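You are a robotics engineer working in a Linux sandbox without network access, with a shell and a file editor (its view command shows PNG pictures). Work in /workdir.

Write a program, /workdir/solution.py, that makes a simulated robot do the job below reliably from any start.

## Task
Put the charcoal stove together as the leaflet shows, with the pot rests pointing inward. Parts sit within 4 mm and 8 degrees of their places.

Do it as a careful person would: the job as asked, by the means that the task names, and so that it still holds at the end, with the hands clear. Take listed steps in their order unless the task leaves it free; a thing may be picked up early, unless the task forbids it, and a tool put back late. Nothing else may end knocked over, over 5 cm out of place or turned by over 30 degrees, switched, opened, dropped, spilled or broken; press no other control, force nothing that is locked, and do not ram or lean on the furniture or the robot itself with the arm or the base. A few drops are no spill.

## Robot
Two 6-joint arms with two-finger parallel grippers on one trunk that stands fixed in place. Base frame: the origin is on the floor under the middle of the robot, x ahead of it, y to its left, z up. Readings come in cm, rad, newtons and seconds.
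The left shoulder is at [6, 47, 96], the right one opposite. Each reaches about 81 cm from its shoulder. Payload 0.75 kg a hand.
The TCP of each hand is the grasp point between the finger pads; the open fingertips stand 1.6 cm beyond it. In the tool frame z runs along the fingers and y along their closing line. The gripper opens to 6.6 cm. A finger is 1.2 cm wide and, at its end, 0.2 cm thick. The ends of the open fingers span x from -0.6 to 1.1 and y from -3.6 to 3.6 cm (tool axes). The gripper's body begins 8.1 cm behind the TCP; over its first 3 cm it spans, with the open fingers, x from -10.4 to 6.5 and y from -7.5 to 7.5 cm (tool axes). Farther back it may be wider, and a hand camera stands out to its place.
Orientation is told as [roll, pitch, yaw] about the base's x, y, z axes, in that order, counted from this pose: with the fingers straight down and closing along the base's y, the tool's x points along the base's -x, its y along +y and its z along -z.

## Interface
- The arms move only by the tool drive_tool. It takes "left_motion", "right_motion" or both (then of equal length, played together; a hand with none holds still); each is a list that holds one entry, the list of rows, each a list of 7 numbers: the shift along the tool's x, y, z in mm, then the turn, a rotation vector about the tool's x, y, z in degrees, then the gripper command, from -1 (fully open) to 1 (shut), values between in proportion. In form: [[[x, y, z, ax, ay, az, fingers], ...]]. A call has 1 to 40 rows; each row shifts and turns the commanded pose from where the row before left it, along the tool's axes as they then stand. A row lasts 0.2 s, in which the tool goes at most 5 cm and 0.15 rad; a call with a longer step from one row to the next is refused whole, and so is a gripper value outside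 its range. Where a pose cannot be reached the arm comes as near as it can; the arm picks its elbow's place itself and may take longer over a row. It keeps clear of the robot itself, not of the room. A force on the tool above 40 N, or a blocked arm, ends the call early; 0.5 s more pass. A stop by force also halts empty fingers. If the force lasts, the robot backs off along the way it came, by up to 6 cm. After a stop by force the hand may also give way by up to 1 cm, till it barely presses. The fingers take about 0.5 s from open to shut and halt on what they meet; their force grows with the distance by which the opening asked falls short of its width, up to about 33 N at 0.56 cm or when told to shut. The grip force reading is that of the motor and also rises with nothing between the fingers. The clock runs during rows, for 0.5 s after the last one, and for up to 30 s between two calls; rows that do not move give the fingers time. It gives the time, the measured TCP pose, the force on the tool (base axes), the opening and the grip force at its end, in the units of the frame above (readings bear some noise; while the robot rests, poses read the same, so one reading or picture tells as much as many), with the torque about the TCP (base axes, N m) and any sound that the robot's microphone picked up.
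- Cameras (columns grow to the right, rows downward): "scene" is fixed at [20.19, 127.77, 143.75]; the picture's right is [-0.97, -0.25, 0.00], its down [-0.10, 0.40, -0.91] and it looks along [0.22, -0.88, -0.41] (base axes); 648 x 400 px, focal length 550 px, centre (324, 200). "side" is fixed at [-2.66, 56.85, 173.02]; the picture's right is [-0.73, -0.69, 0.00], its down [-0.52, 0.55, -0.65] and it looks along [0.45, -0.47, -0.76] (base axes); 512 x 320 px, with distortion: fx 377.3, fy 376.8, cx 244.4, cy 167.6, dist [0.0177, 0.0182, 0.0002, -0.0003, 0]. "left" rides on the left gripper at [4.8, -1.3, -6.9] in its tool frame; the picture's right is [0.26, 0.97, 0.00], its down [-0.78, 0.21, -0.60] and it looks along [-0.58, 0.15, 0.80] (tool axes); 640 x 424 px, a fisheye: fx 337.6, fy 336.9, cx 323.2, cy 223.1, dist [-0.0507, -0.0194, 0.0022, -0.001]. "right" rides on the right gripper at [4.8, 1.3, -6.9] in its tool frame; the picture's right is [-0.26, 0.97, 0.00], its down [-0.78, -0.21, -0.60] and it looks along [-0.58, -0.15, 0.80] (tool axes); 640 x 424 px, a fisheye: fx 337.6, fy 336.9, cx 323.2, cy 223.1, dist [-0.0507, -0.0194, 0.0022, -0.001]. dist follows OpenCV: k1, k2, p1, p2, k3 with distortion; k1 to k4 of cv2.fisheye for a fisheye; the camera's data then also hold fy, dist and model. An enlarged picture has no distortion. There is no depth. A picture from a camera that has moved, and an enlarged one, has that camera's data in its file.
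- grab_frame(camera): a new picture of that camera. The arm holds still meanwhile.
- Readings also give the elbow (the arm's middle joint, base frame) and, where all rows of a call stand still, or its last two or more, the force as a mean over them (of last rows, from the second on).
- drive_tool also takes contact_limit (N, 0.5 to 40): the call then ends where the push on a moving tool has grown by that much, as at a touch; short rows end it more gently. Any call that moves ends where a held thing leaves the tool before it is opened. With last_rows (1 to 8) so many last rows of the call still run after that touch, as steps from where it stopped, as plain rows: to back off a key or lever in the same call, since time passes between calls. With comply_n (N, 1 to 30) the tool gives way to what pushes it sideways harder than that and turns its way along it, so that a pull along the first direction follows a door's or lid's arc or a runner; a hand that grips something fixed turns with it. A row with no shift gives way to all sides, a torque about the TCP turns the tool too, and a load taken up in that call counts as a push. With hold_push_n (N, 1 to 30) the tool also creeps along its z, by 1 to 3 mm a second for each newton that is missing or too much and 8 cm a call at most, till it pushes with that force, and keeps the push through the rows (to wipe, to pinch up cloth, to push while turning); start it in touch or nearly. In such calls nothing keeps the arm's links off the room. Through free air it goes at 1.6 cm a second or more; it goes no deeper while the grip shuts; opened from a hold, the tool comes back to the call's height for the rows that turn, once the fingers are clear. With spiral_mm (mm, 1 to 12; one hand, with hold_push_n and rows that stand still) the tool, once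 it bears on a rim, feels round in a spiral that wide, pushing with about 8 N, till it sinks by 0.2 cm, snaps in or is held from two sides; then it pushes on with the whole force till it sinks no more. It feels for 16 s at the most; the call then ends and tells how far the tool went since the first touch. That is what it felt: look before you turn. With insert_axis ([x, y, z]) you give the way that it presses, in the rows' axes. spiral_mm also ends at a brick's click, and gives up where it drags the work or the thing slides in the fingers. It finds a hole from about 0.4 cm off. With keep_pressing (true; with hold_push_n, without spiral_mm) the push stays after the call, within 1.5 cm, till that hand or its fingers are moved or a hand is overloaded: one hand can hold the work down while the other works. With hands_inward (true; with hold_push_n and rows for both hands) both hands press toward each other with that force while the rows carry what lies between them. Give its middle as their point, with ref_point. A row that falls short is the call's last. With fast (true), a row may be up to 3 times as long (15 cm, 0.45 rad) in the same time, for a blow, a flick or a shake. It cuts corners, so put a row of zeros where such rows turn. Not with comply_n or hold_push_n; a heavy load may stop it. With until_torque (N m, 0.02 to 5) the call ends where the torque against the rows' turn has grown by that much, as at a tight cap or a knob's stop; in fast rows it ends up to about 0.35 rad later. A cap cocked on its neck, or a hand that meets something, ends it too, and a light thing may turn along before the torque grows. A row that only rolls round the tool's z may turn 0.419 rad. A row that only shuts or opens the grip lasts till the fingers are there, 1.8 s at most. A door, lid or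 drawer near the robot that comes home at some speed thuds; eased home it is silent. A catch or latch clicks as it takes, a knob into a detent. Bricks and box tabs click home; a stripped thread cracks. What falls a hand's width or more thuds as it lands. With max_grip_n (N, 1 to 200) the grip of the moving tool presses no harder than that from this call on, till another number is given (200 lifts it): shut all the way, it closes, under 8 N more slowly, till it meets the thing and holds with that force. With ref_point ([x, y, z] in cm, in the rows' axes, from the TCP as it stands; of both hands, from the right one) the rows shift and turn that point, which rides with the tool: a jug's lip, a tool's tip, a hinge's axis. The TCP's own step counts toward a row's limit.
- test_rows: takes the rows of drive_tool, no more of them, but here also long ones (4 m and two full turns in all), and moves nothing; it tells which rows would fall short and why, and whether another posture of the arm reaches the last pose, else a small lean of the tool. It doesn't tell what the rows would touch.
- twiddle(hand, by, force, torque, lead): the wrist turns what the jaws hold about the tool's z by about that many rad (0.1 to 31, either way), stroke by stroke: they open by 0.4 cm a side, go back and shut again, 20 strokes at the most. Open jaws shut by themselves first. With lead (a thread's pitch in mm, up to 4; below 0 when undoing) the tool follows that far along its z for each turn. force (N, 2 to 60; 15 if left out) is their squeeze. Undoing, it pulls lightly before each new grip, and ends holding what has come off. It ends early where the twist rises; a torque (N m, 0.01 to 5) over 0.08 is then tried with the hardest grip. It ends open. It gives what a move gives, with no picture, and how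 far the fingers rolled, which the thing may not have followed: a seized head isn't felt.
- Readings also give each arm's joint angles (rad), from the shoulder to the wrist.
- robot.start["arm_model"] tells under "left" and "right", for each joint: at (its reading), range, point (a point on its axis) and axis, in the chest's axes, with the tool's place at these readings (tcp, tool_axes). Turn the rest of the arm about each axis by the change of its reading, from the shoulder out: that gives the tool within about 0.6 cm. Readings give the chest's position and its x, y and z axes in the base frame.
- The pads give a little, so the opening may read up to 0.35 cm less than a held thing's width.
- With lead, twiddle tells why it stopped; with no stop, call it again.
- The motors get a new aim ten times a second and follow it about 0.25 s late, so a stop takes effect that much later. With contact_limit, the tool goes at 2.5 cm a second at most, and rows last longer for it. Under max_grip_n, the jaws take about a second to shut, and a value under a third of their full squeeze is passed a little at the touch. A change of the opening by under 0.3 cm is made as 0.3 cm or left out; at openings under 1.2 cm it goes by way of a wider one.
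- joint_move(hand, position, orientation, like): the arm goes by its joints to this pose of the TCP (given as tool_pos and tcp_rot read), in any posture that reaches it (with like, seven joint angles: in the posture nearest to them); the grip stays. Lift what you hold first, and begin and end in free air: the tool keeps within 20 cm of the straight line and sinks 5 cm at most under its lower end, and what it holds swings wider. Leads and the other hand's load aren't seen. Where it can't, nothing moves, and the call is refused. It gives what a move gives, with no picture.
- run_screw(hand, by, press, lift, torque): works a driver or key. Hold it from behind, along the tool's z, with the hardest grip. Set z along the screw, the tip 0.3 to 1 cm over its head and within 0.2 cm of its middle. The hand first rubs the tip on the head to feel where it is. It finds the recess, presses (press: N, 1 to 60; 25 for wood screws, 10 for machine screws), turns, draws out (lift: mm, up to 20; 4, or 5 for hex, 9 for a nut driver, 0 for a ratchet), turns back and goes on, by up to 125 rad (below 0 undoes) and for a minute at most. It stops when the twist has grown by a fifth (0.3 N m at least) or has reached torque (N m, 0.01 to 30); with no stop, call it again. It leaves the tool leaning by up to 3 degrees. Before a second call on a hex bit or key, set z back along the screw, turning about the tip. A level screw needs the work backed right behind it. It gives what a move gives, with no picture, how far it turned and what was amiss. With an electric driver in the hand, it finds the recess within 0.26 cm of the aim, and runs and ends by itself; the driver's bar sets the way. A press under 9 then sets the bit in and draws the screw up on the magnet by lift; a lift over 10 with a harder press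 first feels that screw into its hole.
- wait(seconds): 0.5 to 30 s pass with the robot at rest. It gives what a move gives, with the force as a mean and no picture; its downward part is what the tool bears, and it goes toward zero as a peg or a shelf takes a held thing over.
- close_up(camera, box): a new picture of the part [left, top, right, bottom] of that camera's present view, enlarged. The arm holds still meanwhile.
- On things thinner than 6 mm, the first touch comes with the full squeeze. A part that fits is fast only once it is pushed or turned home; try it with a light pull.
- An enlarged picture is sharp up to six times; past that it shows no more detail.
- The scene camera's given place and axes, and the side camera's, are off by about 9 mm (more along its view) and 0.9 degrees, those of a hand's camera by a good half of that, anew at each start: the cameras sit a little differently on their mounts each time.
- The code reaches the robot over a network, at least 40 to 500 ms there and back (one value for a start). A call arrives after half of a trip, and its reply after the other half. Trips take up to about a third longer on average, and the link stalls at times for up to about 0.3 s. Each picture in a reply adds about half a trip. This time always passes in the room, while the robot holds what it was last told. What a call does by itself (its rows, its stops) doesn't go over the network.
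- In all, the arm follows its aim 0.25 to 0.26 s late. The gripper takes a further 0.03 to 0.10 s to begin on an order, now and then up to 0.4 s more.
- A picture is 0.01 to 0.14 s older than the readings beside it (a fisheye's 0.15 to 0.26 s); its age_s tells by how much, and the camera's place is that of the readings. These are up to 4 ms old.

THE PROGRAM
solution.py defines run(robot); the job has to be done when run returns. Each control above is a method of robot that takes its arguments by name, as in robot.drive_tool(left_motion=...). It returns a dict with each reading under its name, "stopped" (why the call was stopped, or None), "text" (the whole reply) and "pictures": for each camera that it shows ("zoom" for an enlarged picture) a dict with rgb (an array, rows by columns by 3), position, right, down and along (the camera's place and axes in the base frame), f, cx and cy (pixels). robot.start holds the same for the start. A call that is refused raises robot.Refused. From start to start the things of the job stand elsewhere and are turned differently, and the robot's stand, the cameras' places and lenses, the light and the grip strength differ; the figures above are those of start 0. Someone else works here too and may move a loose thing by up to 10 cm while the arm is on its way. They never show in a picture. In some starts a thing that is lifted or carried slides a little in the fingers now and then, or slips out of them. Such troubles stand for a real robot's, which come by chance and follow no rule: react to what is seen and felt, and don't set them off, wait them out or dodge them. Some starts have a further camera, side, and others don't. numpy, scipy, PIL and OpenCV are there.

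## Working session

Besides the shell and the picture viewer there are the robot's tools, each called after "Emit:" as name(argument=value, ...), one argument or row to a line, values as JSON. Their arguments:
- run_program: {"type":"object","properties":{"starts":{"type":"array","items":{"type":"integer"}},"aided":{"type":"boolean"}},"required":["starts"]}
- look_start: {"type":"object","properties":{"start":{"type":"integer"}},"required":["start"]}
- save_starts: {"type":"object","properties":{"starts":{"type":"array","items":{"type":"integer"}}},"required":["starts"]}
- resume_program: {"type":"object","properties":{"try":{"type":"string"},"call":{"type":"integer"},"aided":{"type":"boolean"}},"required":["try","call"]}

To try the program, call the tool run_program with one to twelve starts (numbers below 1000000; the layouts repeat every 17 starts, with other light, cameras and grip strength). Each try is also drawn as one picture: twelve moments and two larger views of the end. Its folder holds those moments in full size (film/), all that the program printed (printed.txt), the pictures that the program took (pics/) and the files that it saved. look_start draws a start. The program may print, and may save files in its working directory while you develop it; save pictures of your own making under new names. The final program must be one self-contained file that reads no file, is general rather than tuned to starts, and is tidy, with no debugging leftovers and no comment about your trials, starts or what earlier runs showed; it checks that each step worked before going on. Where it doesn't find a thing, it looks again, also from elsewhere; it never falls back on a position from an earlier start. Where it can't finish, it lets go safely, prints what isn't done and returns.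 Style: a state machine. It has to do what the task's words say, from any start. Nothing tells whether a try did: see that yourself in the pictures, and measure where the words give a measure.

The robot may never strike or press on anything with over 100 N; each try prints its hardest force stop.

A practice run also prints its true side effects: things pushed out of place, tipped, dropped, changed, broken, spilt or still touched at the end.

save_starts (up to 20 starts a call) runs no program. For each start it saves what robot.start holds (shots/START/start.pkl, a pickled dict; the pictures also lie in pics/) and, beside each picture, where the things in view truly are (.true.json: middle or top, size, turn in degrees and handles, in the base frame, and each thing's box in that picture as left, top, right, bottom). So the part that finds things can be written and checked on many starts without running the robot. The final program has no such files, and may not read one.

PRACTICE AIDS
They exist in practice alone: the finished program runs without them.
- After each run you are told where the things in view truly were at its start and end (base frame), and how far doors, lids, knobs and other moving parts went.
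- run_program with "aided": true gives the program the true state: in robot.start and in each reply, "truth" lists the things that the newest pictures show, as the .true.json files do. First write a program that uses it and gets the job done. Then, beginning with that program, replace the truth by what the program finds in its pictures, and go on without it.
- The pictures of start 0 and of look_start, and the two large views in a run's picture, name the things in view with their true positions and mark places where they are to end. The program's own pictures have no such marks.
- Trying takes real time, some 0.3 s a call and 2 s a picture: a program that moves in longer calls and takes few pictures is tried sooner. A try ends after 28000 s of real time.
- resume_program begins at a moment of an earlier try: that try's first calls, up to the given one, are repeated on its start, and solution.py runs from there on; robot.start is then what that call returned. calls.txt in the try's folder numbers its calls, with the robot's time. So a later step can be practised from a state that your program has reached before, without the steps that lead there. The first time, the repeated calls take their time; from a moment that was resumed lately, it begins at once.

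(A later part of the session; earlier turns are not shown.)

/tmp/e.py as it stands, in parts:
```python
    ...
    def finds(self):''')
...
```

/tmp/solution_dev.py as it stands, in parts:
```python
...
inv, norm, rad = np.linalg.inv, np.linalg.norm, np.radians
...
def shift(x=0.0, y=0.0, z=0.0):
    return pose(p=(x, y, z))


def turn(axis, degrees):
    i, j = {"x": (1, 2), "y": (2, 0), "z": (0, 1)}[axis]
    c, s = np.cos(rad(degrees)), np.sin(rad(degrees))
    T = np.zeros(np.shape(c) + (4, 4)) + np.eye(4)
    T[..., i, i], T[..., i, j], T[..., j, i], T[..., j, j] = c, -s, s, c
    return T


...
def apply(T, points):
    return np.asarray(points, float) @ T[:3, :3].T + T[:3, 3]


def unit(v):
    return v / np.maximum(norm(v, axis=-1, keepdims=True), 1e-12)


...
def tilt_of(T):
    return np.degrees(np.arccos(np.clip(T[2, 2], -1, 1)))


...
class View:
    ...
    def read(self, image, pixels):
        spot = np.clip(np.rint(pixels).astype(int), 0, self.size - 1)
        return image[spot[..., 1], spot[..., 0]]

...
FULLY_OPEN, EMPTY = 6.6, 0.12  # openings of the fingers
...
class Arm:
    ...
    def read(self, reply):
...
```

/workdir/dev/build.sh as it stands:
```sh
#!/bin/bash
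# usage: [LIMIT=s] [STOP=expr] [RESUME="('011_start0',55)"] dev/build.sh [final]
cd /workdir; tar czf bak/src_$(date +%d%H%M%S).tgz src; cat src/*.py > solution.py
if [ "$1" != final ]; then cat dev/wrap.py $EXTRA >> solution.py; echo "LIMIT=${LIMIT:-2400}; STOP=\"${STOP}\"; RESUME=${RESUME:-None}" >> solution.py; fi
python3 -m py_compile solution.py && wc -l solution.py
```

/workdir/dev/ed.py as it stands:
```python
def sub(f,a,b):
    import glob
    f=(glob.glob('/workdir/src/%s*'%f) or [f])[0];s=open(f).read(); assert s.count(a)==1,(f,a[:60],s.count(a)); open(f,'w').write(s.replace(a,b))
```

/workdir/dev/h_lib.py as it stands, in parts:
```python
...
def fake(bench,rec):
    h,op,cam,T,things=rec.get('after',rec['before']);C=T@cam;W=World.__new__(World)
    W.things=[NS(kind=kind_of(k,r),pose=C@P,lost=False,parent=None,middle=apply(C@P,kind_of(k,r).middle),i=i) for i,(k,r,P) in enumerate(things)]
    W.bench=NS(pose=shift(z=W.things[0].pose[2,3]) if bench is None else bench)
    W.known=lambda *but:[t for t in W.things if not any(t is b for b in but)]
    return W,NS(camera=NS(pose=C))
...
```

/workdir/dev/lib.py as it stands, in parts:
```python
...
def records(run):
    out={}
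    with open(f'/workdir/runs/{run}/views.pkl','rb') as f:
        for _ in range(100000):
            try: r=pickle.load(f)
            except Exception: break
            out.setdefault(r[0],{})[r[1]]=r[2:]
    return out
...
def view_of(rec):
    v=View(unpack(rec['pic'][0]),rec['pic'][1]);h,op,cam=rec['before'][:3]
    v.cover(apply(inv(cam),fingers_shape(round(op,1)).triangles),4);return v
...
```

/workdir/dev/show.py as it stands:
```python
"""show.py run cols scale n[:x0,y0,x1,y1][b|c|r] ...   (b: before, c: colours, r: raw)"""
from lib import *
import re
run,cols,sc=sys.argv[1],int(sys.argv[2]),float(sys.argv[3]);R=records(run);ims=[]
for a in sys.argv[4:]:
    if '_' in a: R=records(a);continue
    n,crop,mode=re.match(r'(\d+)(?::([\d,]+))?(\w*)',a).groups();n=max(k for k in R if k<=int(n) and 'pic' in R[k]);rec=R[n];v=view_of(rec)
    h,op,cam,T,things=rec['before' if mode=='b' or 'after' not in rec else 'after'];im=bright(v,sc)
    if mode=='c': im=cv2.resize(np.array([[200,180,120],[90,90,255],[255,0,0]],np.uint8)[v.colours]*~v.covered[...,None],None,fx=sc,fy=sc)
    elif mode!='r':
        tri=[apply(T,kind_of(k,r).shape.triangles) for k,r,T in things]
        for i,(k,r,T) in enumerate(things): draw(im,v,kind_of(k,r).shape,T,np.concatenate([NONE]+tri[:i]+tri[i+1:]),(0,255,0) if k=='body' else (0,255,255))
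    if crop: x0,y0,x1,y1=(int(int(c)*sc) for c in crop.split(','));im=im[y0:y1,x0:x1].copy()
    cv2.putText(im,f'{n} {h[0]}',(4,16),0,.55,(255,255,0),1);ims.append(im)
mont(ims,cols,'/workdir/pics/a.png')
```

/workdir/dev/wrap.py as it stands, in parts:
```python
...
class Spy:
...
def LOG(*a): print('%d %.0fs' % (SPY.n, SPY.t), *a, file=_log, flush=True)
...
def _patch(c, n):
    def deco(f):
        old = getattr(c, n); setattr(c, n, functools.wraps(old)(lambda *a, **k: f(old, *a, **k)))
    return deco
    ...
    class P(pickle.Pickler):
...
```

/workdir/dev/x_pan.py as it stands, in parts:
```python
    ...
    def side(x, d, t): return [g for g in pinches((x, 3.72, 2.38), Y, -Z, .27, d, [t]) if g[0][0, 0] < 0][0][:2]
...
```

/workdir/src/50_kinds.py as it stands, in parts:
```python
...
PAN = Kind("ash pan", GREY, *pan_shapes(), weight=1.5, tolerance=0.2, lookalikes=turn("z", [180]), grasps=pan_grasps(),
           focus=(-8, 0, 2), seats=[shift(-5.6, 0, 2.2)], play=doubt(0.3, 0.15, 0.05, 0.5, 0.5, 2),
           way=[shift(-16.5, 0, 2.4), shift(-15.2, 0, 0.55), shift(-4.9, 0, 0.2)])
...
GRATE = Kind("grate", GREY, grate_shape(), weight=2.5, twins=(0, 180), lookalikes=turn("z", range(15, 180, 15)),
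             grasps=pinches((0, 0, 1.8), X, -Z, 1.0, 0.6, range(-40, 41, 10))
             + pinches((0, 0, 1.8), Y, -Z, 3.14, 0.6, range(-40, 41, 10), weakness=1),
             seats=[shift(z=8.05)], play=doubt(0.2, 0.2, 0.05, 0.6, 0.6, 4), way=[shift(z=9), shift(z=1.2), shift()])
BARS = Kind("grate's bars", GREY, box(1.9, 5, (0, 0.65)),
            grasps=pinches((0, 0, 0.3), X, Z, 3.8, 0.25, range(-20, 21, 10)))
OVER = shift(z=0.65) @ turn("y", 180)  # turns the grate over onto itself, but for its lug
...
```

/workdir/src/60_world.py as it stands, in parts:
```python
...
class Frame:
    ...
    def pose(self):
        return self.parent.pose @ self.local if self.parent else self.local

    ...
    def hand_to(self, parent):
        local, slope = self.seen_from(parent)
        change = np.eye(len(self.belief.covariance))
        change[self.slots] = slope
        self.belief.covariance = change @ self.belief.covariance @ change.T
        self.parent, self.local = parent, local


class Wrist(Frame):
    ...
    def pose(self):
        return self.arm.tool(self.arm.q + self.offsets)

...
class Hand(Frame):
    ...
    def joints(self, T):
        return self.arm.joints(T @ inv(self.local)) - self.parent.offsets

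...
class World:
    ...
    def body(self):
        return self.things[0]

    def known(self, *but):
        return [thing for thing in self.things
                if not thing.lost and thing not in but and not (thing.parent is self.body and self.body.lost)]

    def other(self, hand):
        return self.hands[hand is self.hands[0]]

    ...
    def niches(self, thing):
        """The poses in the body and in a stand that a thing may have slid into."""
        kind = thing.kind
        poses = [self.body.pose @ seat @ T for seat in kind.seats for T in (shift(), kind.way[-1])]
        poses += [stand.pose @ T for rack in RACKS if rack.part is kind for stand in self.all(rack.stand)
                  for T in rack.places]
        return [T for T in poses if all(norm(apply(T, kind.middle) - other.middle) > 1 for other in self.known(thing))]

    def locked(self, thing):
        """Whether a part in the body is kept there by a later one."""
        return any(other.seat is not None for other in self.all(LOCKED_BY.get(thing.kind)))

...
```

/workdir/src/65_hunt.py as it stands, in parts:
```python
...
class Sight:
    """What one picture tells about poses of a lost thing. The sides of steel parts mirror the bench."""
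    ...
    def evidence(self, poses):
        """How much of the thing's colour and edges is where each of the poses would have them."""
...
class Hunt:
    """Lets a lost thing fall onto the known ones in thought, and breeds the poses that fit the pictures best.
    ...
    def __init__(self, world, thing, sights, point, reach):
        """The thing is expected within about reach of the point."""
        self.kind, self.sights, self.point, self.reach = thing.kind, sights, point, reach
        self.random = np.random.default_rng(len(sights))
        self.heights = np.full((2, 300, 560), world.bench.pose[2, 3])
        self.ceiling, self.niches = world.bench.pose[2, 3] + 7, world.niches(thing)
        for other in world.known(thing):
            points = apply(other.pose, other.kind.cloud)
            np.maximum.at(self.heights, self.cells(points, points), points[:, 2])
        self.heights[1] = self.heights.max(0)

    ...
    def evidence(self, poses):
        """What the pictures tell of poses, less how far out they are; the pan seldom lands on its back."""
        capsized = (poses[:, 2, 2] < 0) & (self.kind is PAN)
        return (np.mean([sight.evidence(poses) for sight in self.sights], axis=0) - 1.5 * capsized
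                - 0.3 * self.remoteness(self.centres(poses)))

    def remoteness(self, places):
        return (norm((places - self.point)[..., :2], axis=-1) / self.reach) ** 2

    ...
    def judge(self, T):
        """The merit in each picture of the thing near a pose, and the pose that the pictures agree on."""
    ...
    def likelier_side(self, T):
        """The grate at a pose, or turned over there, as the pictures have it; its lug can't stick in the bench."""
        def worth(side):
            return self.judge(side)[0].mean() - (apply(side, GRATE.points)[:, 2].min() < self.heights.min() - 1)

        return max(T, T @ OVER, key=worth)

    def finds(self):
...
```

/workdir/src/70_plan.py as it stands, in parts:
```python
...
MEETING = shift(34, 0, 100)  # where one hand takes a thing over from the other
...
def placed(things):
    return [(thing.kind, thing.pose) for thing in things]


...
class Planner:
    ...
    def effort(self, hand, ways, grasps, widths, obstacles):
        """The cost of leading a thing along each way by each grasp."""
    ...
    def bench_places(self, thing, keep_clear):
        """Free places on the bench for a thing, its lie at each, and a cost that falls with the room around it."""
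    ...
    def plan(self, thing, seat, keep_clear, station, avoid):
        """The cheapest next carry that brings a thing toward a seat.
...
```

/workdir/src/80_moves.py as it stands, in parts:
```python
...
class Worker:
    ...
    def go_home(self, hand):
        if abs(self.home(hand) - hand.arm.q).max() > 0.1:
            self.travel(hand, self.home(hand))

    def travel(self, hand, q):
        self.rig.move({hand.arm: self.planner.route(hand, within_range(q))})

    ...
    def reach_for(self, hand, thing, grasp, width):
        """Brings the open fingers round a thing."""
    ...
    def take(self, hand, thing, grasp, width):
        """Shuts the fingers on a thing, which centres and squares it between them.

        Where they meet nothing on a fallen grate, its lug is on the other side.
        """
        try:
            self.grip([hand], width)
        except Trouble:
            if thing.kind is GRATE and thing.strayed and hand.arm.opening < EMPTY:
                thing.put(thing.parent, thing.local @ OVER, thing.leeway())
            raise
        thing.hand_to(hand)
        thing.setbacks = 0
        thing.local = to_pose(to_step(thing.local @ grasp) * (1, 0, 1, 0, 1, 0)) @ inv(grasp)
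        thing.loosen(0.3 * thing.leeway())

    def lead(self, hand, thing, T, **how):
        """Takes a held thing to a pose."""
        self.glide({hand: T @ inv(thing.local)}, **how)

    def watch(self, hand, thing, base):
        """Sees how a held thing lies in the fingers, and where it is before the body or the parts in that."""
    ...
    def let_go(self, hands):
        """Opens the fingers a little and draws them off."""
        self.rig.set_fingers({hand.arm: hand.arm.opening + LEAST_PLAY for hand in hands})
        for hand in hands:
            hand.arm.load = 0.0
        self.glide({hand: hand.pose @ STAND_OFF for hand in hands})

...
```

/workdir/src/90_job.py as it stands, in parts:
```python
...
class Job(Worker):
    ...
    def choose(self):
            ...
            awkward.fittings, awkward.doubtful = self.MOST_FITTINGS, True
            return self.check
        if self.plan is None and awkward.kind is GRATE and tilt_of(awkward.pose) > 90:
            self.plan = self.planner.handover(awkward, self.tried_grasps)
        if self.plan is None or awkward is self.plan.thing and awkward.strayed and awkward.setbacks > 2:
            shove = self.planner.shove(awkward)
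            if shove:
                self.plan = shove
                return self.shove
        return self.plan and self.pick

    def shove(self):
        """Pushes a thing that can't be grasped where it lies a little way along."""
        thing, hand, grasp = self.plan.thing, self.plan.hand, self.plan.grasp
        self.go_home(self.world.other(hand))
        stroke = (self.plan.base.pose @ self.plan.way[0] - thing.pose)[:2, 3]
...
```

```bash
cd /workdir && dev/py show.py 052_start109 3 0.8 47 55 59 63 66 73; awk '$1>=85' runs/052_start109/log.txt | grep -E "STATE|HUNT|TROUBLE|CHECK|INSERT|!!" | cut -c1-150
```

```text
120 582s HUNT grate [ 36. -30.  77.] 18 5.5[0.83 0.77]@[ 35.4 -29.   77.2]/24
124 596s HUNT grate [ 35. -29.  77.] 6 5.5[0.83 0.77 0.81 0.76]@[ 35.5 -29.   77.1]/24
124 596s STATE choose (265 real 77 cpu)
124 596s STATE move_body (265 real 77 cpu)
164 675s STATE check (325 real 79 cpu)
164 675s STATE choose (325 real 79 cpu)
164 675s STATE pick (325 real 79 cpu) grate right to body [0. 0. 9.] cost 0.2 at [ 35.4 -29.   77.1] tilt 24 [0.  0.4 2.8]
180 697s STATE put (340 real 80 cpu)
192 714s INSERT grate (0, 0) True
194 718s STATE check (358 real 81 cpu)
197 721s CHECK grate 0 [-0.10 0.03 -0.10|-0.5 -0.1 -0.6]
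197 721s STATE choose (361 real 81 cpu)
```

View /workdir/pics/a.png

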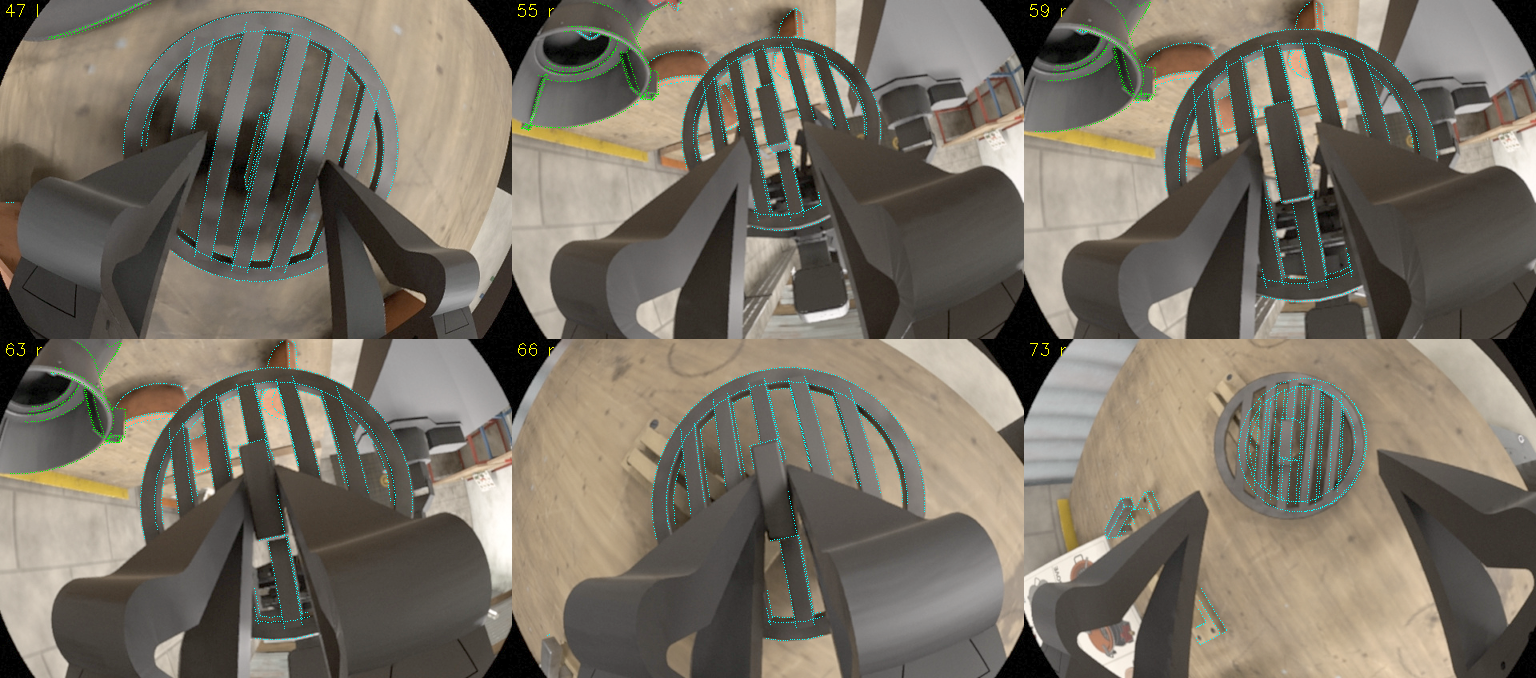

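```bash
cd /workdir && cat > dev/x_flip.py <<'E'
_done = []
def _capsize(J):
    W = J.world; x, h = J.plan.thing, J.plan.hand; o = W.other(h); n = _case(); rnd = np.random.default_rng(n); _done.append(n)
    where, wrong, upright = [('bench', 0, 0), ('body', 0, 0), ('bench', 1, 0), ('rim', 0, 0), ('bench', 1, 1), ('bench', 0, 0)][n % 6]
    LOG('CASE', where, 'wrong', wrong, 'upright', upright); W.wrong = wrong
    ob = placed(W.known(x)); hold = BARS
    if upright: o = h
    else:
        M = MEETING @ turn('x', -90 * o.arm.sign) @ turn('z', np.arange(0, 360, 15))[:, None]
        a = J.planner.effort(h, M, inv(x.local)[None], [1.0], ob)[:, 0]; b = J.planner.effort(o, M, BARS.grasps, BARS.widths, ob)
        k = (a + b.min(1)).argmin(); g = BARS.grasps[b[k].argmin()]
        J.travel(h, h.joints(M[k, 0] @ inv(x.local))); J.watch(h, x, W.bench)
        J.reach_for(o, x, g, 3.8); J.take(o, x, g, 3.8); J.let_go([h]); J.go_home(h); o.arm.load = 2.5
    F = np.eye(4) if upright else OVER
    if where == 'bench': P = shift(z=6) @ J.planner.bench_places(x, [])[0][1:200] @ turn('x', rnd.uniform(0, 25)) @ F
    else: P = W.body.pose @ turn('z', np.arange(0, 360, 10)) @ (shift(z=11) if where == 'body' else shift(6.5, 0, 19)) @ F
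    c = J.planner.effort(o, (np.array([shift(z=8), shift()]) @ P[:, None]), inv(x.local)[None], [o.arm.opening], ob)[:, 0]
    T = P[c.argmin()]; J.travel(o, o.joints(shift(z=8) @ T @ inv(x.local))); J.watch(o, x, W.bench); J.lead(o, x, T)
    x.hand_to(W.bench); J.let_go([o]); x.lost = x.doubtful = True; LOG('DROPPED', x.middle)
    return J.check
def _case():
    import fcntl
    with open('/tmp/case.txt', 'a+') as f:
        fcntl.flock(f, fcntl.LOCK_EX); f.seek(0); n = len(f.read()); f.write('x')
    return n
@_patch(Job, 'put')
def _(old, J): return _capsize(J) if J.plan.thing.kind is GRATE and J.plan.base is J.world.body and not _done else old(J)
@_patch(World, 'regain')
def _(old, W, x, T):
    if x.kind is GRATE and getattr(W, 'wrong', 0): T = T @ OVER; W.wrong = 0
    LOG('REGAIN', x.kind.name, apply(T, x.kind.middle), round(tilt_of(T))); old(W, x, T)
E
rm -f /tmp/case.txt; STOP="W.all(GRATE)[0].seat is not None" EXTRA=dev/x_flip.py dev/build.sh
```

```text
2674 solution.py
```

Emit:
run_program(
  starts=[1,2,3,5,8,13],
)

```text
start 1: the program ran to its end; ended at 464 s after 269 calls; force stops 0; side effects: none; picture: runs/053_start1/film.png
truly, at the start (base frame, cm): ash pan middle [34.6, -10.7, 75.2], turned 177.0 degrees; air shutter middle [37.0, -35.0, 78.9], turned -90.0 degrees; cast grate middle [32.5, 16.6, 75.2], turned -100.0 degrees; clay lining middle [51.5, 22.4, 77.8], turned -96.0 degrees; clay lining middle [55.3, 42.3, 77.8], turned -18.0 degrees; clay lining middle [36.7, 50.2, 77.8], turned -50.0 degrees; pot rest middle [53.4, -24.0, 78.5], turned 0.0 degrees; pot rest middle [53.4, -30.0, 78.5], turned 0.0 degrees; pot rest middle [53.4, -36.0, 78.5], turned 0.0 degrees; stove body middle [53.5, 0.0, 81.3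], turned -90.0 degrees
truly, at the end (base frame, cm): ash pan middle [29.4, -8.2, 77.4], turned -55.0 degrees; air shutter middle [25.4, -11.2, 79.9], turned 125.0 degrees; cast grate middle [35.5, -4.1, 83.2], turned 125.0 degrees; clay lining middle [51.5, 22.4, 77.8], turned -96.0 degrees; clay lining middle [55.3, 42.3, 77.8], turned -18.0 degrees; clay lining middle [36.7, 50.2, 77.8], turned -50.0 degrees; pot rest middle [53.4, -24.0, 78.5], turned 0.0 degrees; pot rest middle [53.4, -30.0, 78.5], turned 0.0 degrees; pot rest middle [53.4, -36.0, 78.5], turned 0.0 degrees
Not fitted: lining, lining, lining, pot rest, pot rest, pot rest

start 2: the program ran to its end; ended at 692 s after 317 calls; force stops 0; side effects: none; picture: runs/053_start2/film.png
truly, at the start (base frame, cm): ash pan middle [36.7, -26.6, 75.2], turned -77.0 degrees; air shutter middle [42.0, -40.0, 78.9], turned -90.0 degrees; cast grate middle [38.2, 13.1, 75.2], turned -49.0 degrees; clay lining middle [64.2, 14.3, 77.8], turned -88.0 degrees; clay lining middle [61.5, 34.3, 77.8], turned 72.0 degrees; clay lining middle [37.8, 36.0, 77.8], turned -1.0 degrees; pot rest middle [58.4, -29.0, 78.5], turned 0.0 degrees; pot rest middle [58.4, -35.0, 78.5], turned 0.0 degrees; pot rest middle [58.4, -41.0, 78.5], turned 0.0 degrees; stove body middle [58.5, -5.0, 81.3], turned -90.0 degrees; stove leaflet middle [79.7, -44.1, 87.3], turned -104.0 degrees
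truly, at the end (base frame, cm): ash pan middle [34.4, -2.8, 77.4], turned -135.0 degrees; air shutter middle [30.8, 0.7, 79.9], turned -135.0 degrees; cast grate middle [39.7, -8.0, 83.2], turned 45.0 degrees; clay lining middle [64.2, 14.3, 77.8], turned -88.0 degrees; clay lining middle [61.5, 34.3, 77.8], turned 72.0 degrees; clay lining middle [37.8, 36.0, 77.8], turned -1.0 degrees; pot rest middle [58.4, -29.0, 78.5], turned 0.0 degrees; pot rest middle [58.4, -35.0, 78.5], turned 0.0 degrees; pot rest middle [58.4, -41.0, 78.5], turned 0.0 degrees
Not fitted: lining, lining, lining, pot rest, pot rest, pot rest

start 3: the program ran to its end; ended at 650 s after 310 calls; force stops 0; side effects: none; picture: runs/053_start3/film.png
truly, at the start (base frame, cm): ash pan middle [38.6, -24.8, 75.2], turned -88.0 degrees; air shutter middle [37.0, -40.0, 78.9], turned -90.0 degrees; cast grate middle [31.4, 0.7, 75.2], turned -154.0 degrees; clay lining middle [61.6, 21.3, 77.8], turned -65.0 degrees; clay lining middle [46.4, 32.2, 77.8], turned -176.0 degrees; clay lining middle [32.3, 27.2, 77.8], turned -33.0 degrees; pot rest middle [53.4, -29.0, 78.5], turned 0.0 degrees; pot rest middle [53.4, -35.0, 78.5], turned 0.0 degrees; pot rest middle [53.4, -41.0, 78.5], turned 0.0 degrees; stove body middle [53.5, -5.0, 81.3], turned -90.0 degrees
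truly, at the end (base frame, cm): ash pan middle [31.9, 0.0, 77.4], turned -135.0 degrees; air shutter middle [28.2, 3.5, 79.9], turned -135.0 degrees; cast grate middle [37.2, -5.2, 83.2], turned 44.0 degrees; clay lining middle [61.6, 21.3, 77.8], turned -65.0 degrees; clay lining middle [46.4, 32.2, 77.8], turned -176.0 degrees; clay lining middle [32.3, 27.2, 77.8], turned -33.0 degrees; pot rest middle [53.4, -29.0, 78.5], turned 0.0 degrees; pot rest middle [53.4, -35.0, 78.5], turned 0.0 degrees; pot rest middle [53.4, -41.0, 78.5], turned 0.0 degrees
Trouble: the ash pan isn't where it was
Trouble: stopped in row 35 (right hand): the held thing left the tool; the commanded pose is now the measured one
Not fitted: lining, lining, lining, pot rest, pot rest, pot rest

start 5: the program ran to its end; ended at 496 s after 299 calls; force stops 0; side effects: none; picture: runs/053_start5/film.png
truly, at the start (base frame, cm): ash pan middle [39.7, -24.9, 75.2], turned -91.0 degrees; air shutter middle [37.0, -40.0, 78.9], turned -90.0 degrees; cast grate middle [32.1, -3.9, 75.2], turned -2.0 degrees; clay lining middle [45.1, 21.3, 77.8], turned 85.0 degrees; clay lining middle [55.3, 36.1, 77.8], turned 169.0 degrees; clay lining middle [37.9, 37.6, 77.8], turned 43.0 degrees; pot rest middle [53.4, -29.0, 78.5], turned 0.0 degrees; pot rest middle [53.4, -35.0, 78.5], turned 0.0 degrees; pot rest middle [53.4, -41.0, 78.5], turned 0.0 degrees; stove body middle [53.5, -5.0, 81.3], turned -90.0 degrees
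truly, at the end (base frame, cm): ash pan middle [29.5, 0.3, 77.4], turned -126.0 degrees; air shutter middle [25.3, 3.2, 79.9], turned -125.0 degrees; cast grate middle [35.4, -4.1, 83.2], turned -126.0 degrees; clay lining middle [45.1, 21.3, 77.8], turned 85.0 degrees; clay lining middle [55.3, 36.1, 77.8], turned 169.0 degrees; clay lining middle [37.9, 37.6, 77.8], turned 43.0 degrees; pot rest middle [53.4, -29.0, 78.5], turned 0.0 degrees; pot rest middle [53.4, -35.0, 78.5], turned 0.0 degrees; pot rest middle [53.4, -41.0, 78.5], turned 0.0 degrees
Trouble: the grip has missed
Not fitted: lining, lining, lining, pot rest, pot rest, pot rest

start 8: the program ran to its end; ended at 412 s after 239 calls; force stops 0; side effects: none; picture: runs/053_start8/film.png
truly, at the start (base frame, cm): ash pan middle [63.6, -27.6, 75.2], turned -4.0 degrees; air shutter middle [37.0, -35.0, 78.9], turned -90.0 degrees; cast grate middle [30.2, 4.9, 75.2], turned 84.0 degrees; clay lining middle [67.1, 21.6, 77.8], turned -110.0 degrees; clay lining middle [62.9, 38.2, 77.8], turned -65.0 degrees; clay lining middle [35.6, 30.6, 77.8], turned 90.0 degrees; pot rest middle [53.4, -24.0, 78.5], turned 0.0 degrees; pot rest middle [53.4, -30.0, 78.5], turned 0.0 degrees; pot rest middle [53.4, -36.0, 78.5], turned 0.0 degrees; stove body middle [53.5, 0.0, 81.3], turned -90.0 degrees
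truly, at the end (base frame, cm): ash pan middle [30.3, -2.9, 77.4], turned -136.0 degrees; air shutter middle [27.0, 0.9, 79.9], turned 44.0 degrees; cast grate middle [52.4, -48.8, 75.2], turned 149.0 degrees; clay lining middle [67.1, 21.6, 77.8], turned -110.0 degrees; clay lining middle [62.9, 38.2, 77.8], turned -65.0 degrees; clay lining middle [35.6, 30.6, 77.8], turned 90.0 degrees; pot rest middle [53.4, -24.0, 78.5], turned 0.0 degrees; pot rest middle [53.4, -30.0, 78.5], turned 0.0 degrees; pot rest middle [53.4, -36.0, 78.5], turned 0.0 degrees
Not fitted: grate, lining, lining, lining, pot rest, pot rest, pot rest

start 13: the program ran to its end; ended at 1261 s after 522 calls; force stops 0; side effects: none; picture: runs/053_start13/film.png
truly, at the start (base frame, cm): ash pan middle [35.7, -23.2, 75.2], turned -81.0 degrees; air shutter middle [37.0, -35.0, 78.9], turned -90.0 degrees; cast grate middle [39.3, 25.4, 75.2], turned -99.0 degrees; clay lining middle [56.7, 26.3, 77.8], turned 97.0 degrees; clay lining middle [51.0, 42.5, 77.8], turned 142.0 degrees; clay lining middle [31.2, 43.2, 77.8], turned 27.0 degrees; pot rest middle [53.4, -24.0, 78.5], turned 0.0 degrees; pot rest middle [53.4, -30.0, 78.5], turned 0.0 degrees; pot rest middle [53.4, -36.0, 78.5], turned 0.0 degrees; stove body middle [53.5, 0.0, 81.3], turned -90.0 degrees
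truly, at the end (base frame, cm): ash pan middle [29.6, -8.5, 77.4], turned -55.0 degrees; air shutter middle [25.5, -11.3, 79.9], turned 125.0 degrees; cast grate middle [35.6, -4.1, 81.4], turned -105.0 degrees; clay lining middle [56.7, 26.3, 77.8], turned 97.0 degrees; clay lining middle [51.0, 42.5, 77.8], turned 142.0 degrees; clay lining middle [31.2, 43.2, 77.8], turned 27.0 degrees; pot rest middle [53.4, -24.0, 78.5], turned 0.0 degrees; pot rest middle [53.4, -30.0, 78.5], turned 0.0 degrees; pot rest middle [53.4, -36.0, 78.5], turned 0.0 degrees
Trouble: the grate isn't where it was
Trouble: the grate isn't where it was
Trouble: the grate isn't where it was
Trouble: the grate isn't where it was
Trouble: the grate isn't where it was
Trouble: the grate isn't where it was
Trouble: the grate isn't where it was
Trouble: the grate isn't where it was
Trouble: the grate isn't where it was
Trouble: the grate isn't where it was
Trouble: the grate isn't where it was
Trouble: the grate isn't where it was
Trouble: the grate isn't where it was
Trouble: the grate isn't where it was
Trouble: the grate isn't where it was
Trouble: the grate isn't where it was
Trouble: the grate isn't where it was
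Trouble: the grate isn't where it was
Trouble: the grate isn't where it was
Trouble: the grate isn't where it was
Trouble: the grate isn't where it was
Trouble: the grate isn't where it was
Trouble: the grate isn't where it was
Trouble: the grate isn't where it was
Not fitted: grate, lining, lining, lining, pot rest, pot rest, pot rest
```

```bash
cd /workdir && for r in $(ls -d runs/053_*); do echo == $r; awk '/CASE/{f=1} f' $r/log.txt | grep -E "CASE|DROPPED|REGAIN|STATE (pick|hand_over|shove|put)|TROUBLE|CHECK|!!|CRASH|END" | cut -c1-130 | head -30; done
```

```text
== runs/053_start1
170 273s CASE bench wrong 0 upright 0
189 318s DROPPED [ 41.23 -53.84  79.24]
198 340s REGAIN grate [ 39.36 -53.88  74.88] 180
198 340s STATE pick (362 real 51 cpu) grate right to BENCH [34.  1. 26.] cost 6.5 at [ 39.4 -53.9  74.9] tilt 10 [ 0.  -0.1 -1.1]
208 367s STATE hand_over (380 real 52 cpu)
221 390s STATE put (406 real 53 cpu)
231 414s STATE pick (428 real 53 cpu) grate left to body [0. 0. 9.] cost 0.4 at [32.3 30.  75.1] tilt 20 [0.  0.  2.9]
241 425s STATE put (440 real 54 cpu)
268 459s CHECK grate 0 [-0.10 0.05 -0.05|-0.4 0.0 -0.2]
269 464s END (480 real 56 cpu)
== runs/053_start13
178 290s CASE body wrong 0 upright 0
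196 335s DROPPED [35.95 -3.78 84.85]
217 429s REGAIN grate [17.89  9.33 79.69] 69
217 429s STATE shove (458 real 87 cpu)
221 455s TROUBLE the grate isn't where it was
226 464s STATE shove (481 real 91 cpu)
229 476s TROUBLE the grate isn't where it was
236 490s STATE shove (503 real 95 cpu)
243 502s TROUBLE the grate isn't where it was
248 510s STATE shove (519 real 99 cpu)
251 517s TROUBLE the grate isn't where it was
270 572s REGAIN grate [21.38  4.25 79.81] 75
270 572s STATE shove (590 real 134 cpu)
274 601s TROUBLE the grate isn't where it was
277 606s STATE shove (609 real 137 cpu)
282 627s TROUBLE the grate isn't where it was
314 739s REGAIN grate [ 19.87 -16.36  79.7 ] 107
314 739s STATE shove (741 real 203 cpu)
325 770s TROUBLE the grate isn't where it was
330 777s STATE shove (767 real 206 cpu)
333 789s TROUBLE the grate isn't where it was
360 879s REGAIN grate [17.71 -1.97 80.03] 80
360 879s STATE shove (872 real 259 cpu)
363 901s TROUBLE the grate isn't where it was
370 913s STATE shove (894 real 262 cpu)
373 922s TROUBLE the grate isn't where it was
380 934s STATE shove (910 real 266 cpu)
383 943s TROUBLE the grate isn't where it was
390 955s STATE shove (925 real 269 cpu)
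393 964s TROUBLE the grate isn't where it was
== runs/053_start2
179 295s CASE rim wrong 0 upright 0
203 348s DROPPED [36.4  -2.9  92.68]
244 540s REGAIN grate [39.13 -7.07 81.61] 173
244 540s CHECK grate None [-1.32 0.21 -1.59|17.5 -172.1 -2.9]
244 540s STATE pick (579 real 143 cpu) grate right to BENCH [34.  1. 26.] cost 4.8 at [39.1 -7.1 81.6] tilt 14 [ 0.   0.1 -1.1]
254 567s STATE hand_over (595 real 144 cpu)
267 592s STATE put (616 real 145 cpu)
277 617s STATE pick (633 real 146 cpu) grate left to body [0. 0. 9.] cost 2.2 at [44.2 13.3 75.1] tilt 30 [-0.8  0.   2.5]
294 644s STATE put (651 real 147 cpu)
316 682s CHECK grate 0 [0.04 0.05 -0.08|0.2 0.5 0.3]
317 692s END (690 real 148 cpu)
== runs/053_start3
238 468s CASE bench wrong 0 upright 0
257 520s DROPPED [30.78 41.99 79.22]
266 545s REGAIN grate [30.27 42.4  75.17] 179
266 545s STATE pick (534 real 88 cpu) grate left to BENCH [34. -1. 26.] cost 7.6 at [30.3 42.4 75.2] tilt 19 [ 0.   0.8 -0.8]
276 579s STATE hand_over (553 real 89 cpu)
289 605s STATE put (579 real 89 cpu)
309 644s CHECK grate 0 [-0.04 -0.07 -0.07|0.3 0.2 -0.4]
310 650s END (612 real 91 cpu)
== runs/053_start5
192 289s CASE bench wrong 1 upright 0
211 333s DROPPED [32.58 53.65 79.49]
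220 354s REGAIN grate [30.93 53.12 76.98] 1
220 354s STATE pick (381 real 50 cpu) grate left to body [0. 0. 9.] cost 1.2 at [30.9 53.1 77. ] tilt 19 [-0.7  0.   2.6]
230 380s TROUBLE the grip has missed
235 386s STATE pick (405 real 52 cpu) grate left to BENCH [34. -1. 26.] cost 6.8 at [31.  53.3 75.2] tilt 19 [ 0.  -0.8 -0.8]
245 400s STATE hand_over (418 real 53 cpu)
258 428s STATE put (448 real 54 cpu)
269 455s STATE pick (472 real 55 cpu) grate right to body [0. 0. 9.] cost 0.0 at [ 39.8 -24.   75.3] tilt 0 [0.  0.4 2.8]
279 466s STATE put (483 real 55 cpu)
298 491s CHECK grate 0 [0.00 0.01 -0.09|-0.6 -0.0 -0.1]
299 496s END (512 real 57 cpu)
== runs/053_start8
224 360s CASE bench wrong 1 upright 1
229 370s DROPPED [ 52.42 -49.63  81.17]
238 392s REGAIN grate [ 52.04 -49.39  73.12] 180
239 412s END (408 real 53 cpu)
```

```bash
cd /workdir && for r in 053_start13 053_start2; do awk '/CASE/{f=1} f' runs/$r/log.txt | grep -E "HUNT|REGAIN" | cut -c1-190 | head -13; done; dev/py show.py 053_start13 3 0.75 199 201 214 217 220 221
```

```text
201 344s HUNT grate [36. -4. 77.] 18 4.3[0.59 0.86]@[36.  -3.5 83.7]/79 3.2[0.37 0.78]@[27.2  9.  89.3]/50
205 358s HUNT grate [36. -4. 84.] 6 3.8[0.58 0.84 0.46 0.77]@[35.9 -3.3 83.8]/75
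209 382s HUNT grate [36. -3. 84.] 6 3.7[0.75 0.55 0.71 0.57]@[34.9 -3.5 83.1]/100
213 410s HUNT grate [35. -3. 83.] 6 3.5[0.73 0.62 0.5  0.62]@[36.7 -4.4 82.8]/85 1.5[0.25 0.3  0.8  0.22]@[31.1 -0.8 93.4]/33
217 429s HUNT grate [27.  9. 89.] 6 2.7[0.21 0.76 0.71 0.79]@[19.6  9.3 79. ]/111 2.4[0.34 0.81 0.26 0.78]@[23.6  5.7 90.8]/55
217 429s REGAIN grate [17.89  9.33 79.69] 69
262 536s HUNT grate [16.  9. 77.] 18 4.1[0.74 0.79]@[20.  12.  78.4]/112 3.9[0.73 0.78]@[20.2  3.5 78.4]/112
266 553s HUNT grate [20. 12. 78.] 6 3.4[0.74 0.79 0.26 0.85]@[19.2 12.2 79.5]/110
270 572s HUNT grate [20.  3. 78.] 6 3.6[0.73 0.77 0.82 0.59]@[21.4  4.2 79.8]/75 1.8[0.62 0.49 0.37 0.39]@[22.9  2.5 93.3]/33
270 572s REGAIN grate [21.38  4.25 79.81] 75
293 650s HUNT grate [21.  4. 77.] 18 4.0[0.93 0.57]@[35.1 -3.8 82.6]/142 3.0[0.7  0.31]@[20.7 -1.7 79.9]/62
297 663s HUNT grate [35. -4. 83.] 6 3.4[0.7  0.61 0.59 0.57]@[36.3 -3.8 83.7]/12
301 683s HUNT grate [21. -2. 80.] 6 3.1[0.71 0.26 0.78 0.64]@[19.6 -2.5 79.2]/116 1.7[0.78 0.26 0.44 0.26]@[22.2 -3.  92.9]/142
208 355s HUNT grate [36. -3. 77.] 18 4.2[0.83 0.79]@[ 27.3 -12.8  89.3]/134 4.1[0.58 0.82]@[40.2 -8.3 83.5]/117
212 368s HUNT grate [ 27. -13.  89.] 6 2.8[0.8  0.81 0.56 0.17]@[ 26.6 -12.   89.1]/128 2.2[0.65 0.   0.71 0.18]@[ 25.4 -10.6  79.6]/101
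216 387s HUNT grate [40. -8. 83.] 6 4.2[0.6  0.82 0.86 0.56]@[40.3 -8.1 83.2]/119
220 412s HUNT grate [40. -8. 83.] 6 3.9[0.85 0.56 0.78 0.49]@[40.5 -8.1 83.4]/116
224 433s HUNT grate [41. -8. 83.] 6 3.5[0.48 0.48 0.68 0.73]@[38.8 -7.5 82.7]/128
228 456s HUNT grate [36. -3. 77.] 18 4.5[0.83 0.79]@[19.4  2.3 79.2]/106 3.9[0.68 0.61]@[39.2 -7.5 84.1]/21
232 470s HUNT grate [19.  2. 79.] 6 3.4[0.77 0.79 0.81 0.11]@[19.   1.8 79.5]/104
236 491s HUNT grate [39. -8. 84.] 6 3.6[0.87 0.47 0.53 0.56]@[40.2 -8.  83.6]/37
240 518s HUNT grate [40. -8. 84.] 6 3.7[0.58 0.84 0.59 0.55]@[38.4 -6.9 83.7]/71
244 540s HUNT grate [38. -7. 84.] 6 4.1[0.8  0.8  0.77 0.77]@[39.1 -7.1 81.6]/173
244 540s REGAIN grate [39.13 -7.07 81.61] 173
```

View /workdir/pics/a.png

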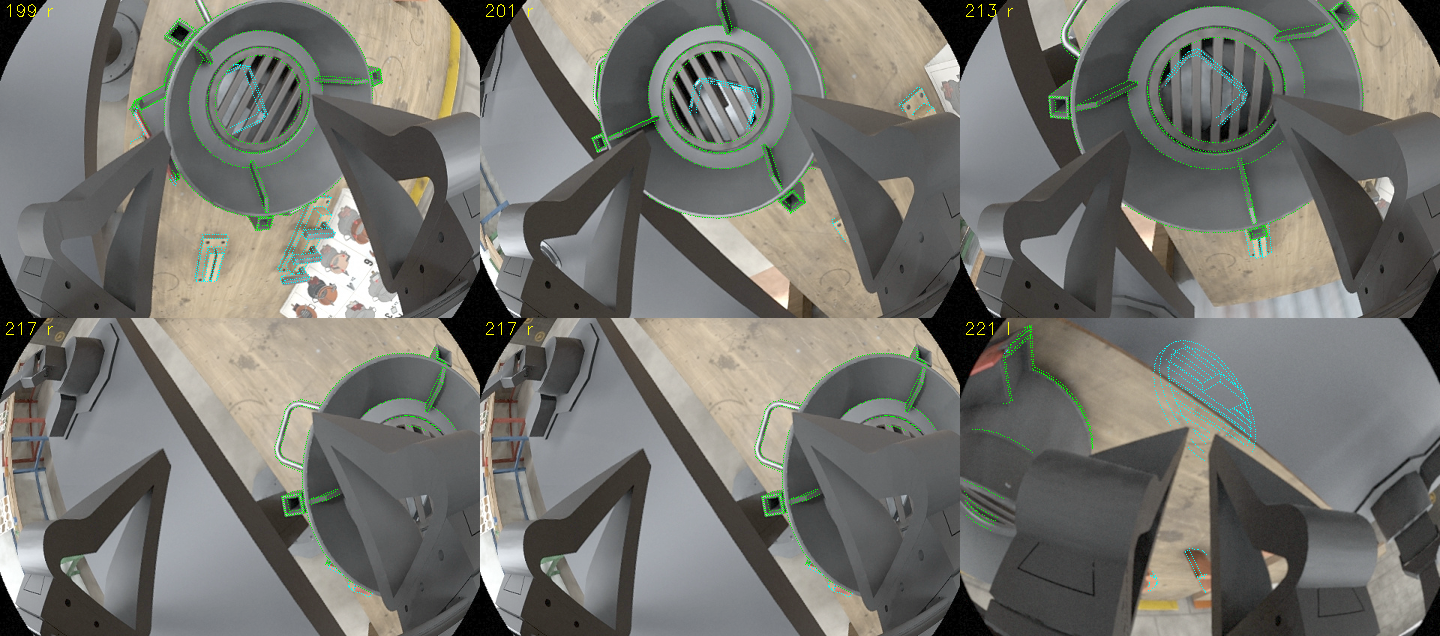

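```bash
cd /workdir/dev && cat > e_tmp.py <<'E'
from ed import sub
sub('60','''        kind = thing.kind
        poses = [self.body.pose @ seat @ T for seat in kind.seats for T in (shift(), kind.way[-1])]
''','''        kind, spins = thing.kind, turn("z", np.arange(0, 180, 5))
        offsets = [*spins, *spins @ OVER] if kind is GRATE else [shift(), kind.way[-1]]
        poses = [self.body.pose @ seat @ T for seat in kind.seats for T in offsets]
''')
sub('65','''        """What the pictures tell of poses, less how far out they are; the pan seldom lands on its back."""
        capsized = (poses[:, 2, 2] < 0) & (self.kind is PAN)
        return (np.mean([sight.evidence(poses) for sight in self.sights], axis=0) - 1.5 * capsized
                - 0.3 * self.remoteness(self.centres(poses)))
''','''        """What the pictures tell of poses, less how far out they are.

        The pan seldom lands on its back, and the grate seldom stays on its edge outside the body.
        """
        centres, up = self.centres(poses), poses[:, 2, 2]
        seldom = {PAN: up < 0, GRATE: (abs(up) < 0.5) & (centres[:, 2] < self.ceiling)}.get(self.kind, False)
        return (np.mean([sight.evidence(poses) for sight in self.sights], axis=0) - 1.5 * seldom
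                - 0.3 * self.remoteness(centres))
''')
sub('65','''        """The grate at a pose, or turned over there, as the pictures have it; its lug can't stick in the bench."""
        def worth(side):
            return self.judge(side)[0].mean() - (apply(side, GRATE.points)[:, 2].min() < self.heights.min() - 1)

        return max(T, T @ OVER, key=worth)
''','''        """The grate at a pose, or turned over there, as the pictures have it."""
        return max(T, T @ OVER, key=lambda side: self.judge(side)[0].mean() - self.world.sunk(GRATE, side))
''')
sub('65','''        self.kind, self.sights, self.point, self.reach = thing.kind, sights, point, reach
''','''        self.world, self.kind, self.sights, self.point, self.reach = world, thing.kind, sights, point, reach
''')
sub('60','''    def locked(self, thing):''','''    def sunk(self, kind, T):
        """Whether a thing at this pose would stick in the bench."""
        return apply(T, kind.points)[:, 2].min() < self.bench.pose[2, 3] - 1

    def locked(self, thing):''')
sub('80','''        Where they meet nothing on a fallen grate, its lug is on the other side.
''','''        Where they meet nothing on a fallen grate, its lug is on the other side, if there is room for it.
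''')
sub('80','''            if thing.kind is GRATE and thing.strayed and hand.arm.opening < EMPTY:
''','''            if (thing.kind is GRATE and thing.strayed and hand.arm.opening < EMPTY
                    and not self.world.sunk(GRATE, thing.pose @ OVER)):
''')
sub('90','''                return self.shove
        return self.plan and self.pick
''','''                return self.shove
        if self.plan is None and awkward.setbacks < 2:
            awkward.setbacks += 1
            awkward.lost = awkward.doubtful = True
            return self.check
        return self.plan and self.pick
''')
E
python3 e_tmp.py; rm e_tmp.py; cat > c_niche.py <<'E'
from h_lib import *
def hunt(run,ns,point,reach):
    R=records(run);pics=[k for k in sorted(R) if 'pic' in R[k] and k<=ns[0]][-ns[1]:];x=NS(kind=GRATE);S=[]
    for n in pics: W,h=fake(None,R[n]);S.append(Sight(W,h,view_of(R[n]),x))
    H=Hunt(W,x,S,np.array(point,float),reach);F=H.finds()
    print(run,pics,*['%.1f%s@%s/%.0f'%(w,M.round(2),apply(T,GRATE.middle).round(1),tilt_of(T)) for w,M,T in F[:2]],'side %.0f'%tilt_of(H.likelier_side(F[0][2])),flush=True)
if sys.argv[1]=='a':
    for ns,p,r in (((201,2),(36,-4,77),18),((205,4),(36,-4,84),6),((217,4),(27,9,89),6),((262,2),(16,9,77),18),((270,4),(20,3,78),6),((293,2),(21,4,77),18)): hunt('053_start13',ns,p,r)
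else:
    for ns,p,r in (((208,2),(36,-3,77),18),((216,4),(40,-8,83),6),((220,4),(40,-8,83),6),((228,2),(36,-3,77),18),((236,4),(39,-8,84),6)): hunt('053_start2',ns,p,r)
E
(timeout 500 ./py c_niche.py a > /tmp/a.txt 2>&1 & timeout 500 ./py c_niche.py b > /tmp/b.txt 2>&1; wait; cat /tmp/a.txt /tmp/b.txt); ./py show.py 053_start2 3 0.7 208 216 244
```

```text
053_start13 [199, 201] 4.2[0.55 0.85]@[36.  -3.6 83.8]/79 2.9[0.28 0.85]@[28.6  6.6 91.8]/50 side 101
053_start13 [199, 201, 203, 205] 4.1[0.61 0.86 0.48 0.87]@[37.2 -4.  82.6]/109 side 109
053_start13 [211, 213, 215, 217] 2.6[0.08 0.72 0.78 0.79]@[19.3  9.2 78.5]/111 2.1[0.85 0.68 0.22 0.22]@[26.6  7.6 89. ]/140 side 111
053_start13 [260, 262] 4.1[0.78 0.78]@[21.7 12.2 79.6]/68 3.9[0.75 0.77]@[21.6  4.4 79.8]/68 side 112
053_start13 [264, 266, 268, 270] 2.6[0.58 0.84 0.61 0.22]@[18.2  5.1 79.1]/95 1.9[0.29 0.54 0.35 0.78]@[21.1 -3.  83.3]/82 side 95
053_start13 [291, 293] 3.9[0.89 0.6 ]@[35.1 -4.1 82.8]/143 2.9[0.75 0.25]@[21.3 -0.8 80. ]/63 side 37
053_start2 [206, 208] 4.1[0.56 0.82]@[39.  -7.5 84.7]/59 3.0[0.17 0.88]@[30.   1.5 87.2]/136 side 121
053_start2 [210, 212, 214, 216] 3.1[0.54 0.47 0.88 0.57]@[39.9 -7.5 83.1]/120 0.2[0.   0.   0.27 0.16]@[44.1 -9.1 90.4]/128 side 60
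053_start2 [214, 216, 218, 220] 3.9[0.85 0.55 0.79 0.51]@[39.8 -7.6 83.4]/119 side 119
053_start2 [226, 228] 4.2[0.74 0.84]@[17.6  2.  79.5]/73 4.2[0.84 0.58]@[39.1 -7.6 83.8]/29 side 107
053_start2 [230, 232, 234, 236] 2.2[0.   0.09 0.58 0.87]@[38.3 -6.8 84. ]/70 0.6[0.   0.08 0.31 0.36]@[35.1 -8.5 91.5]/140 side 70
```

View /workdir/pics/a.png

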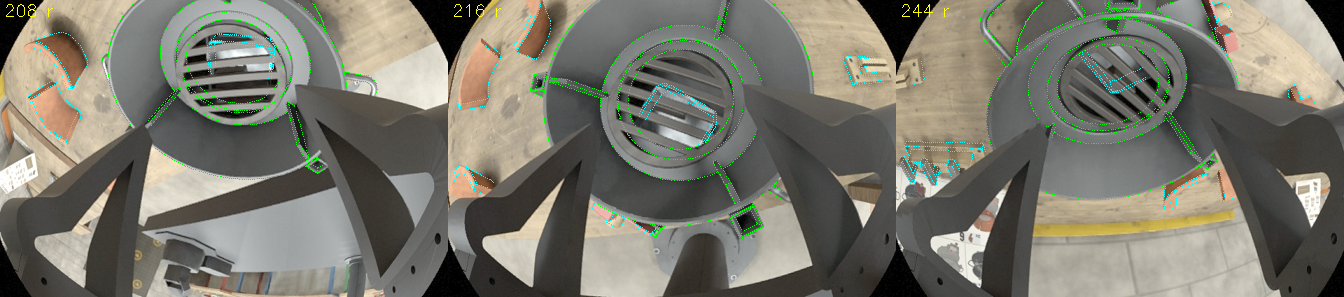

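```bash
cd /workdir/dev && cat > t.py <<'E'
from h_lib import *
for run,pics in (('053_start13',(199,201)),('053_start2',(206,208))):
    R=records(run);x=NS(kind=GRATE);S=[]
    for n in pics: W,h=fake(None,R[n]);S.append(Sight(W,h,view_of(R[n]),x))
    H=Hunt(W,x,S,np.array([36,-4,77.]),18);N=np.array(H.niches);e=H.evidence(N);print(run,len(N),e.round(1))
    for k in np.argsort(-e)[:3]: M,T=H.judge(N[k]);print(k,'%.2f'%e[k],M,tilt_of(T),H.evidence(T[None]))
    w,M,T=H.finds()[0];print(w,M,[s.evidence(T[None]) for s in S],[abs(unit((s.back@T)[:3,3])@(s.back@T)[:3,2]) for s in S])
E
./py t.py
```

```text
053_start13 36 [-0.2 -0.3 -0.3 -0.3 -0.3 -0.3 -0.3 -0.3 -0.3 -0.3 -0.3 -0.3 -0.3 -0.3 -0.3 -0.3 -0.2 -0.3 -0.2 -0.   0.1  0.4  0.4  0.7  0.8  0.9  1.   0.9  0.8  0.8  0.4  0.4  0.  -0.  -0.1 -0.3]
26 0.97 [0.81 0.83] 0.6682914052454164 [1.01]
27 0.89 [0.82 0.83] 0.6902611006838335 [1.01]
25 0.87 [0.82 0.83] 0.7160597801405879 [1.01]
4.171506196927802 [0.55 0.85] [array([0.98]), array([1.49])] [np.float64(0.6317538949780637), np.float64(0.07264956548264237)]
053_start2 36 [ 0.6  0.7  0.7  0.7  0.7  0.6  0.4  0.3  0.2 -0.1 -0.1 -0.3 -0.3 -0.3 -0.3 -0.3 -0.4 -0.3 -0.3 -0.3 -0.3 -0.3 -0.4 -0.4 -0.3 -0.3 -0.3 -0.4 -0.3 -0.2 -0.  -0.1 -0.   0.3  0.3  0.6]
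1 0.74 [0.8 0.8] 6.585034057072033 [0.84]
3 0.70 [0.8  0.81] 6.784139750973945 [0.84]
4 0.68 [0.8  0.81] 6.25359228167607 [0.85]
4.244016963525316 [0.59 0.85] [array([0.78]), array([1.78])] [np.float64(0.47055734971810925), np.float64(0.04341022483753824)]
```

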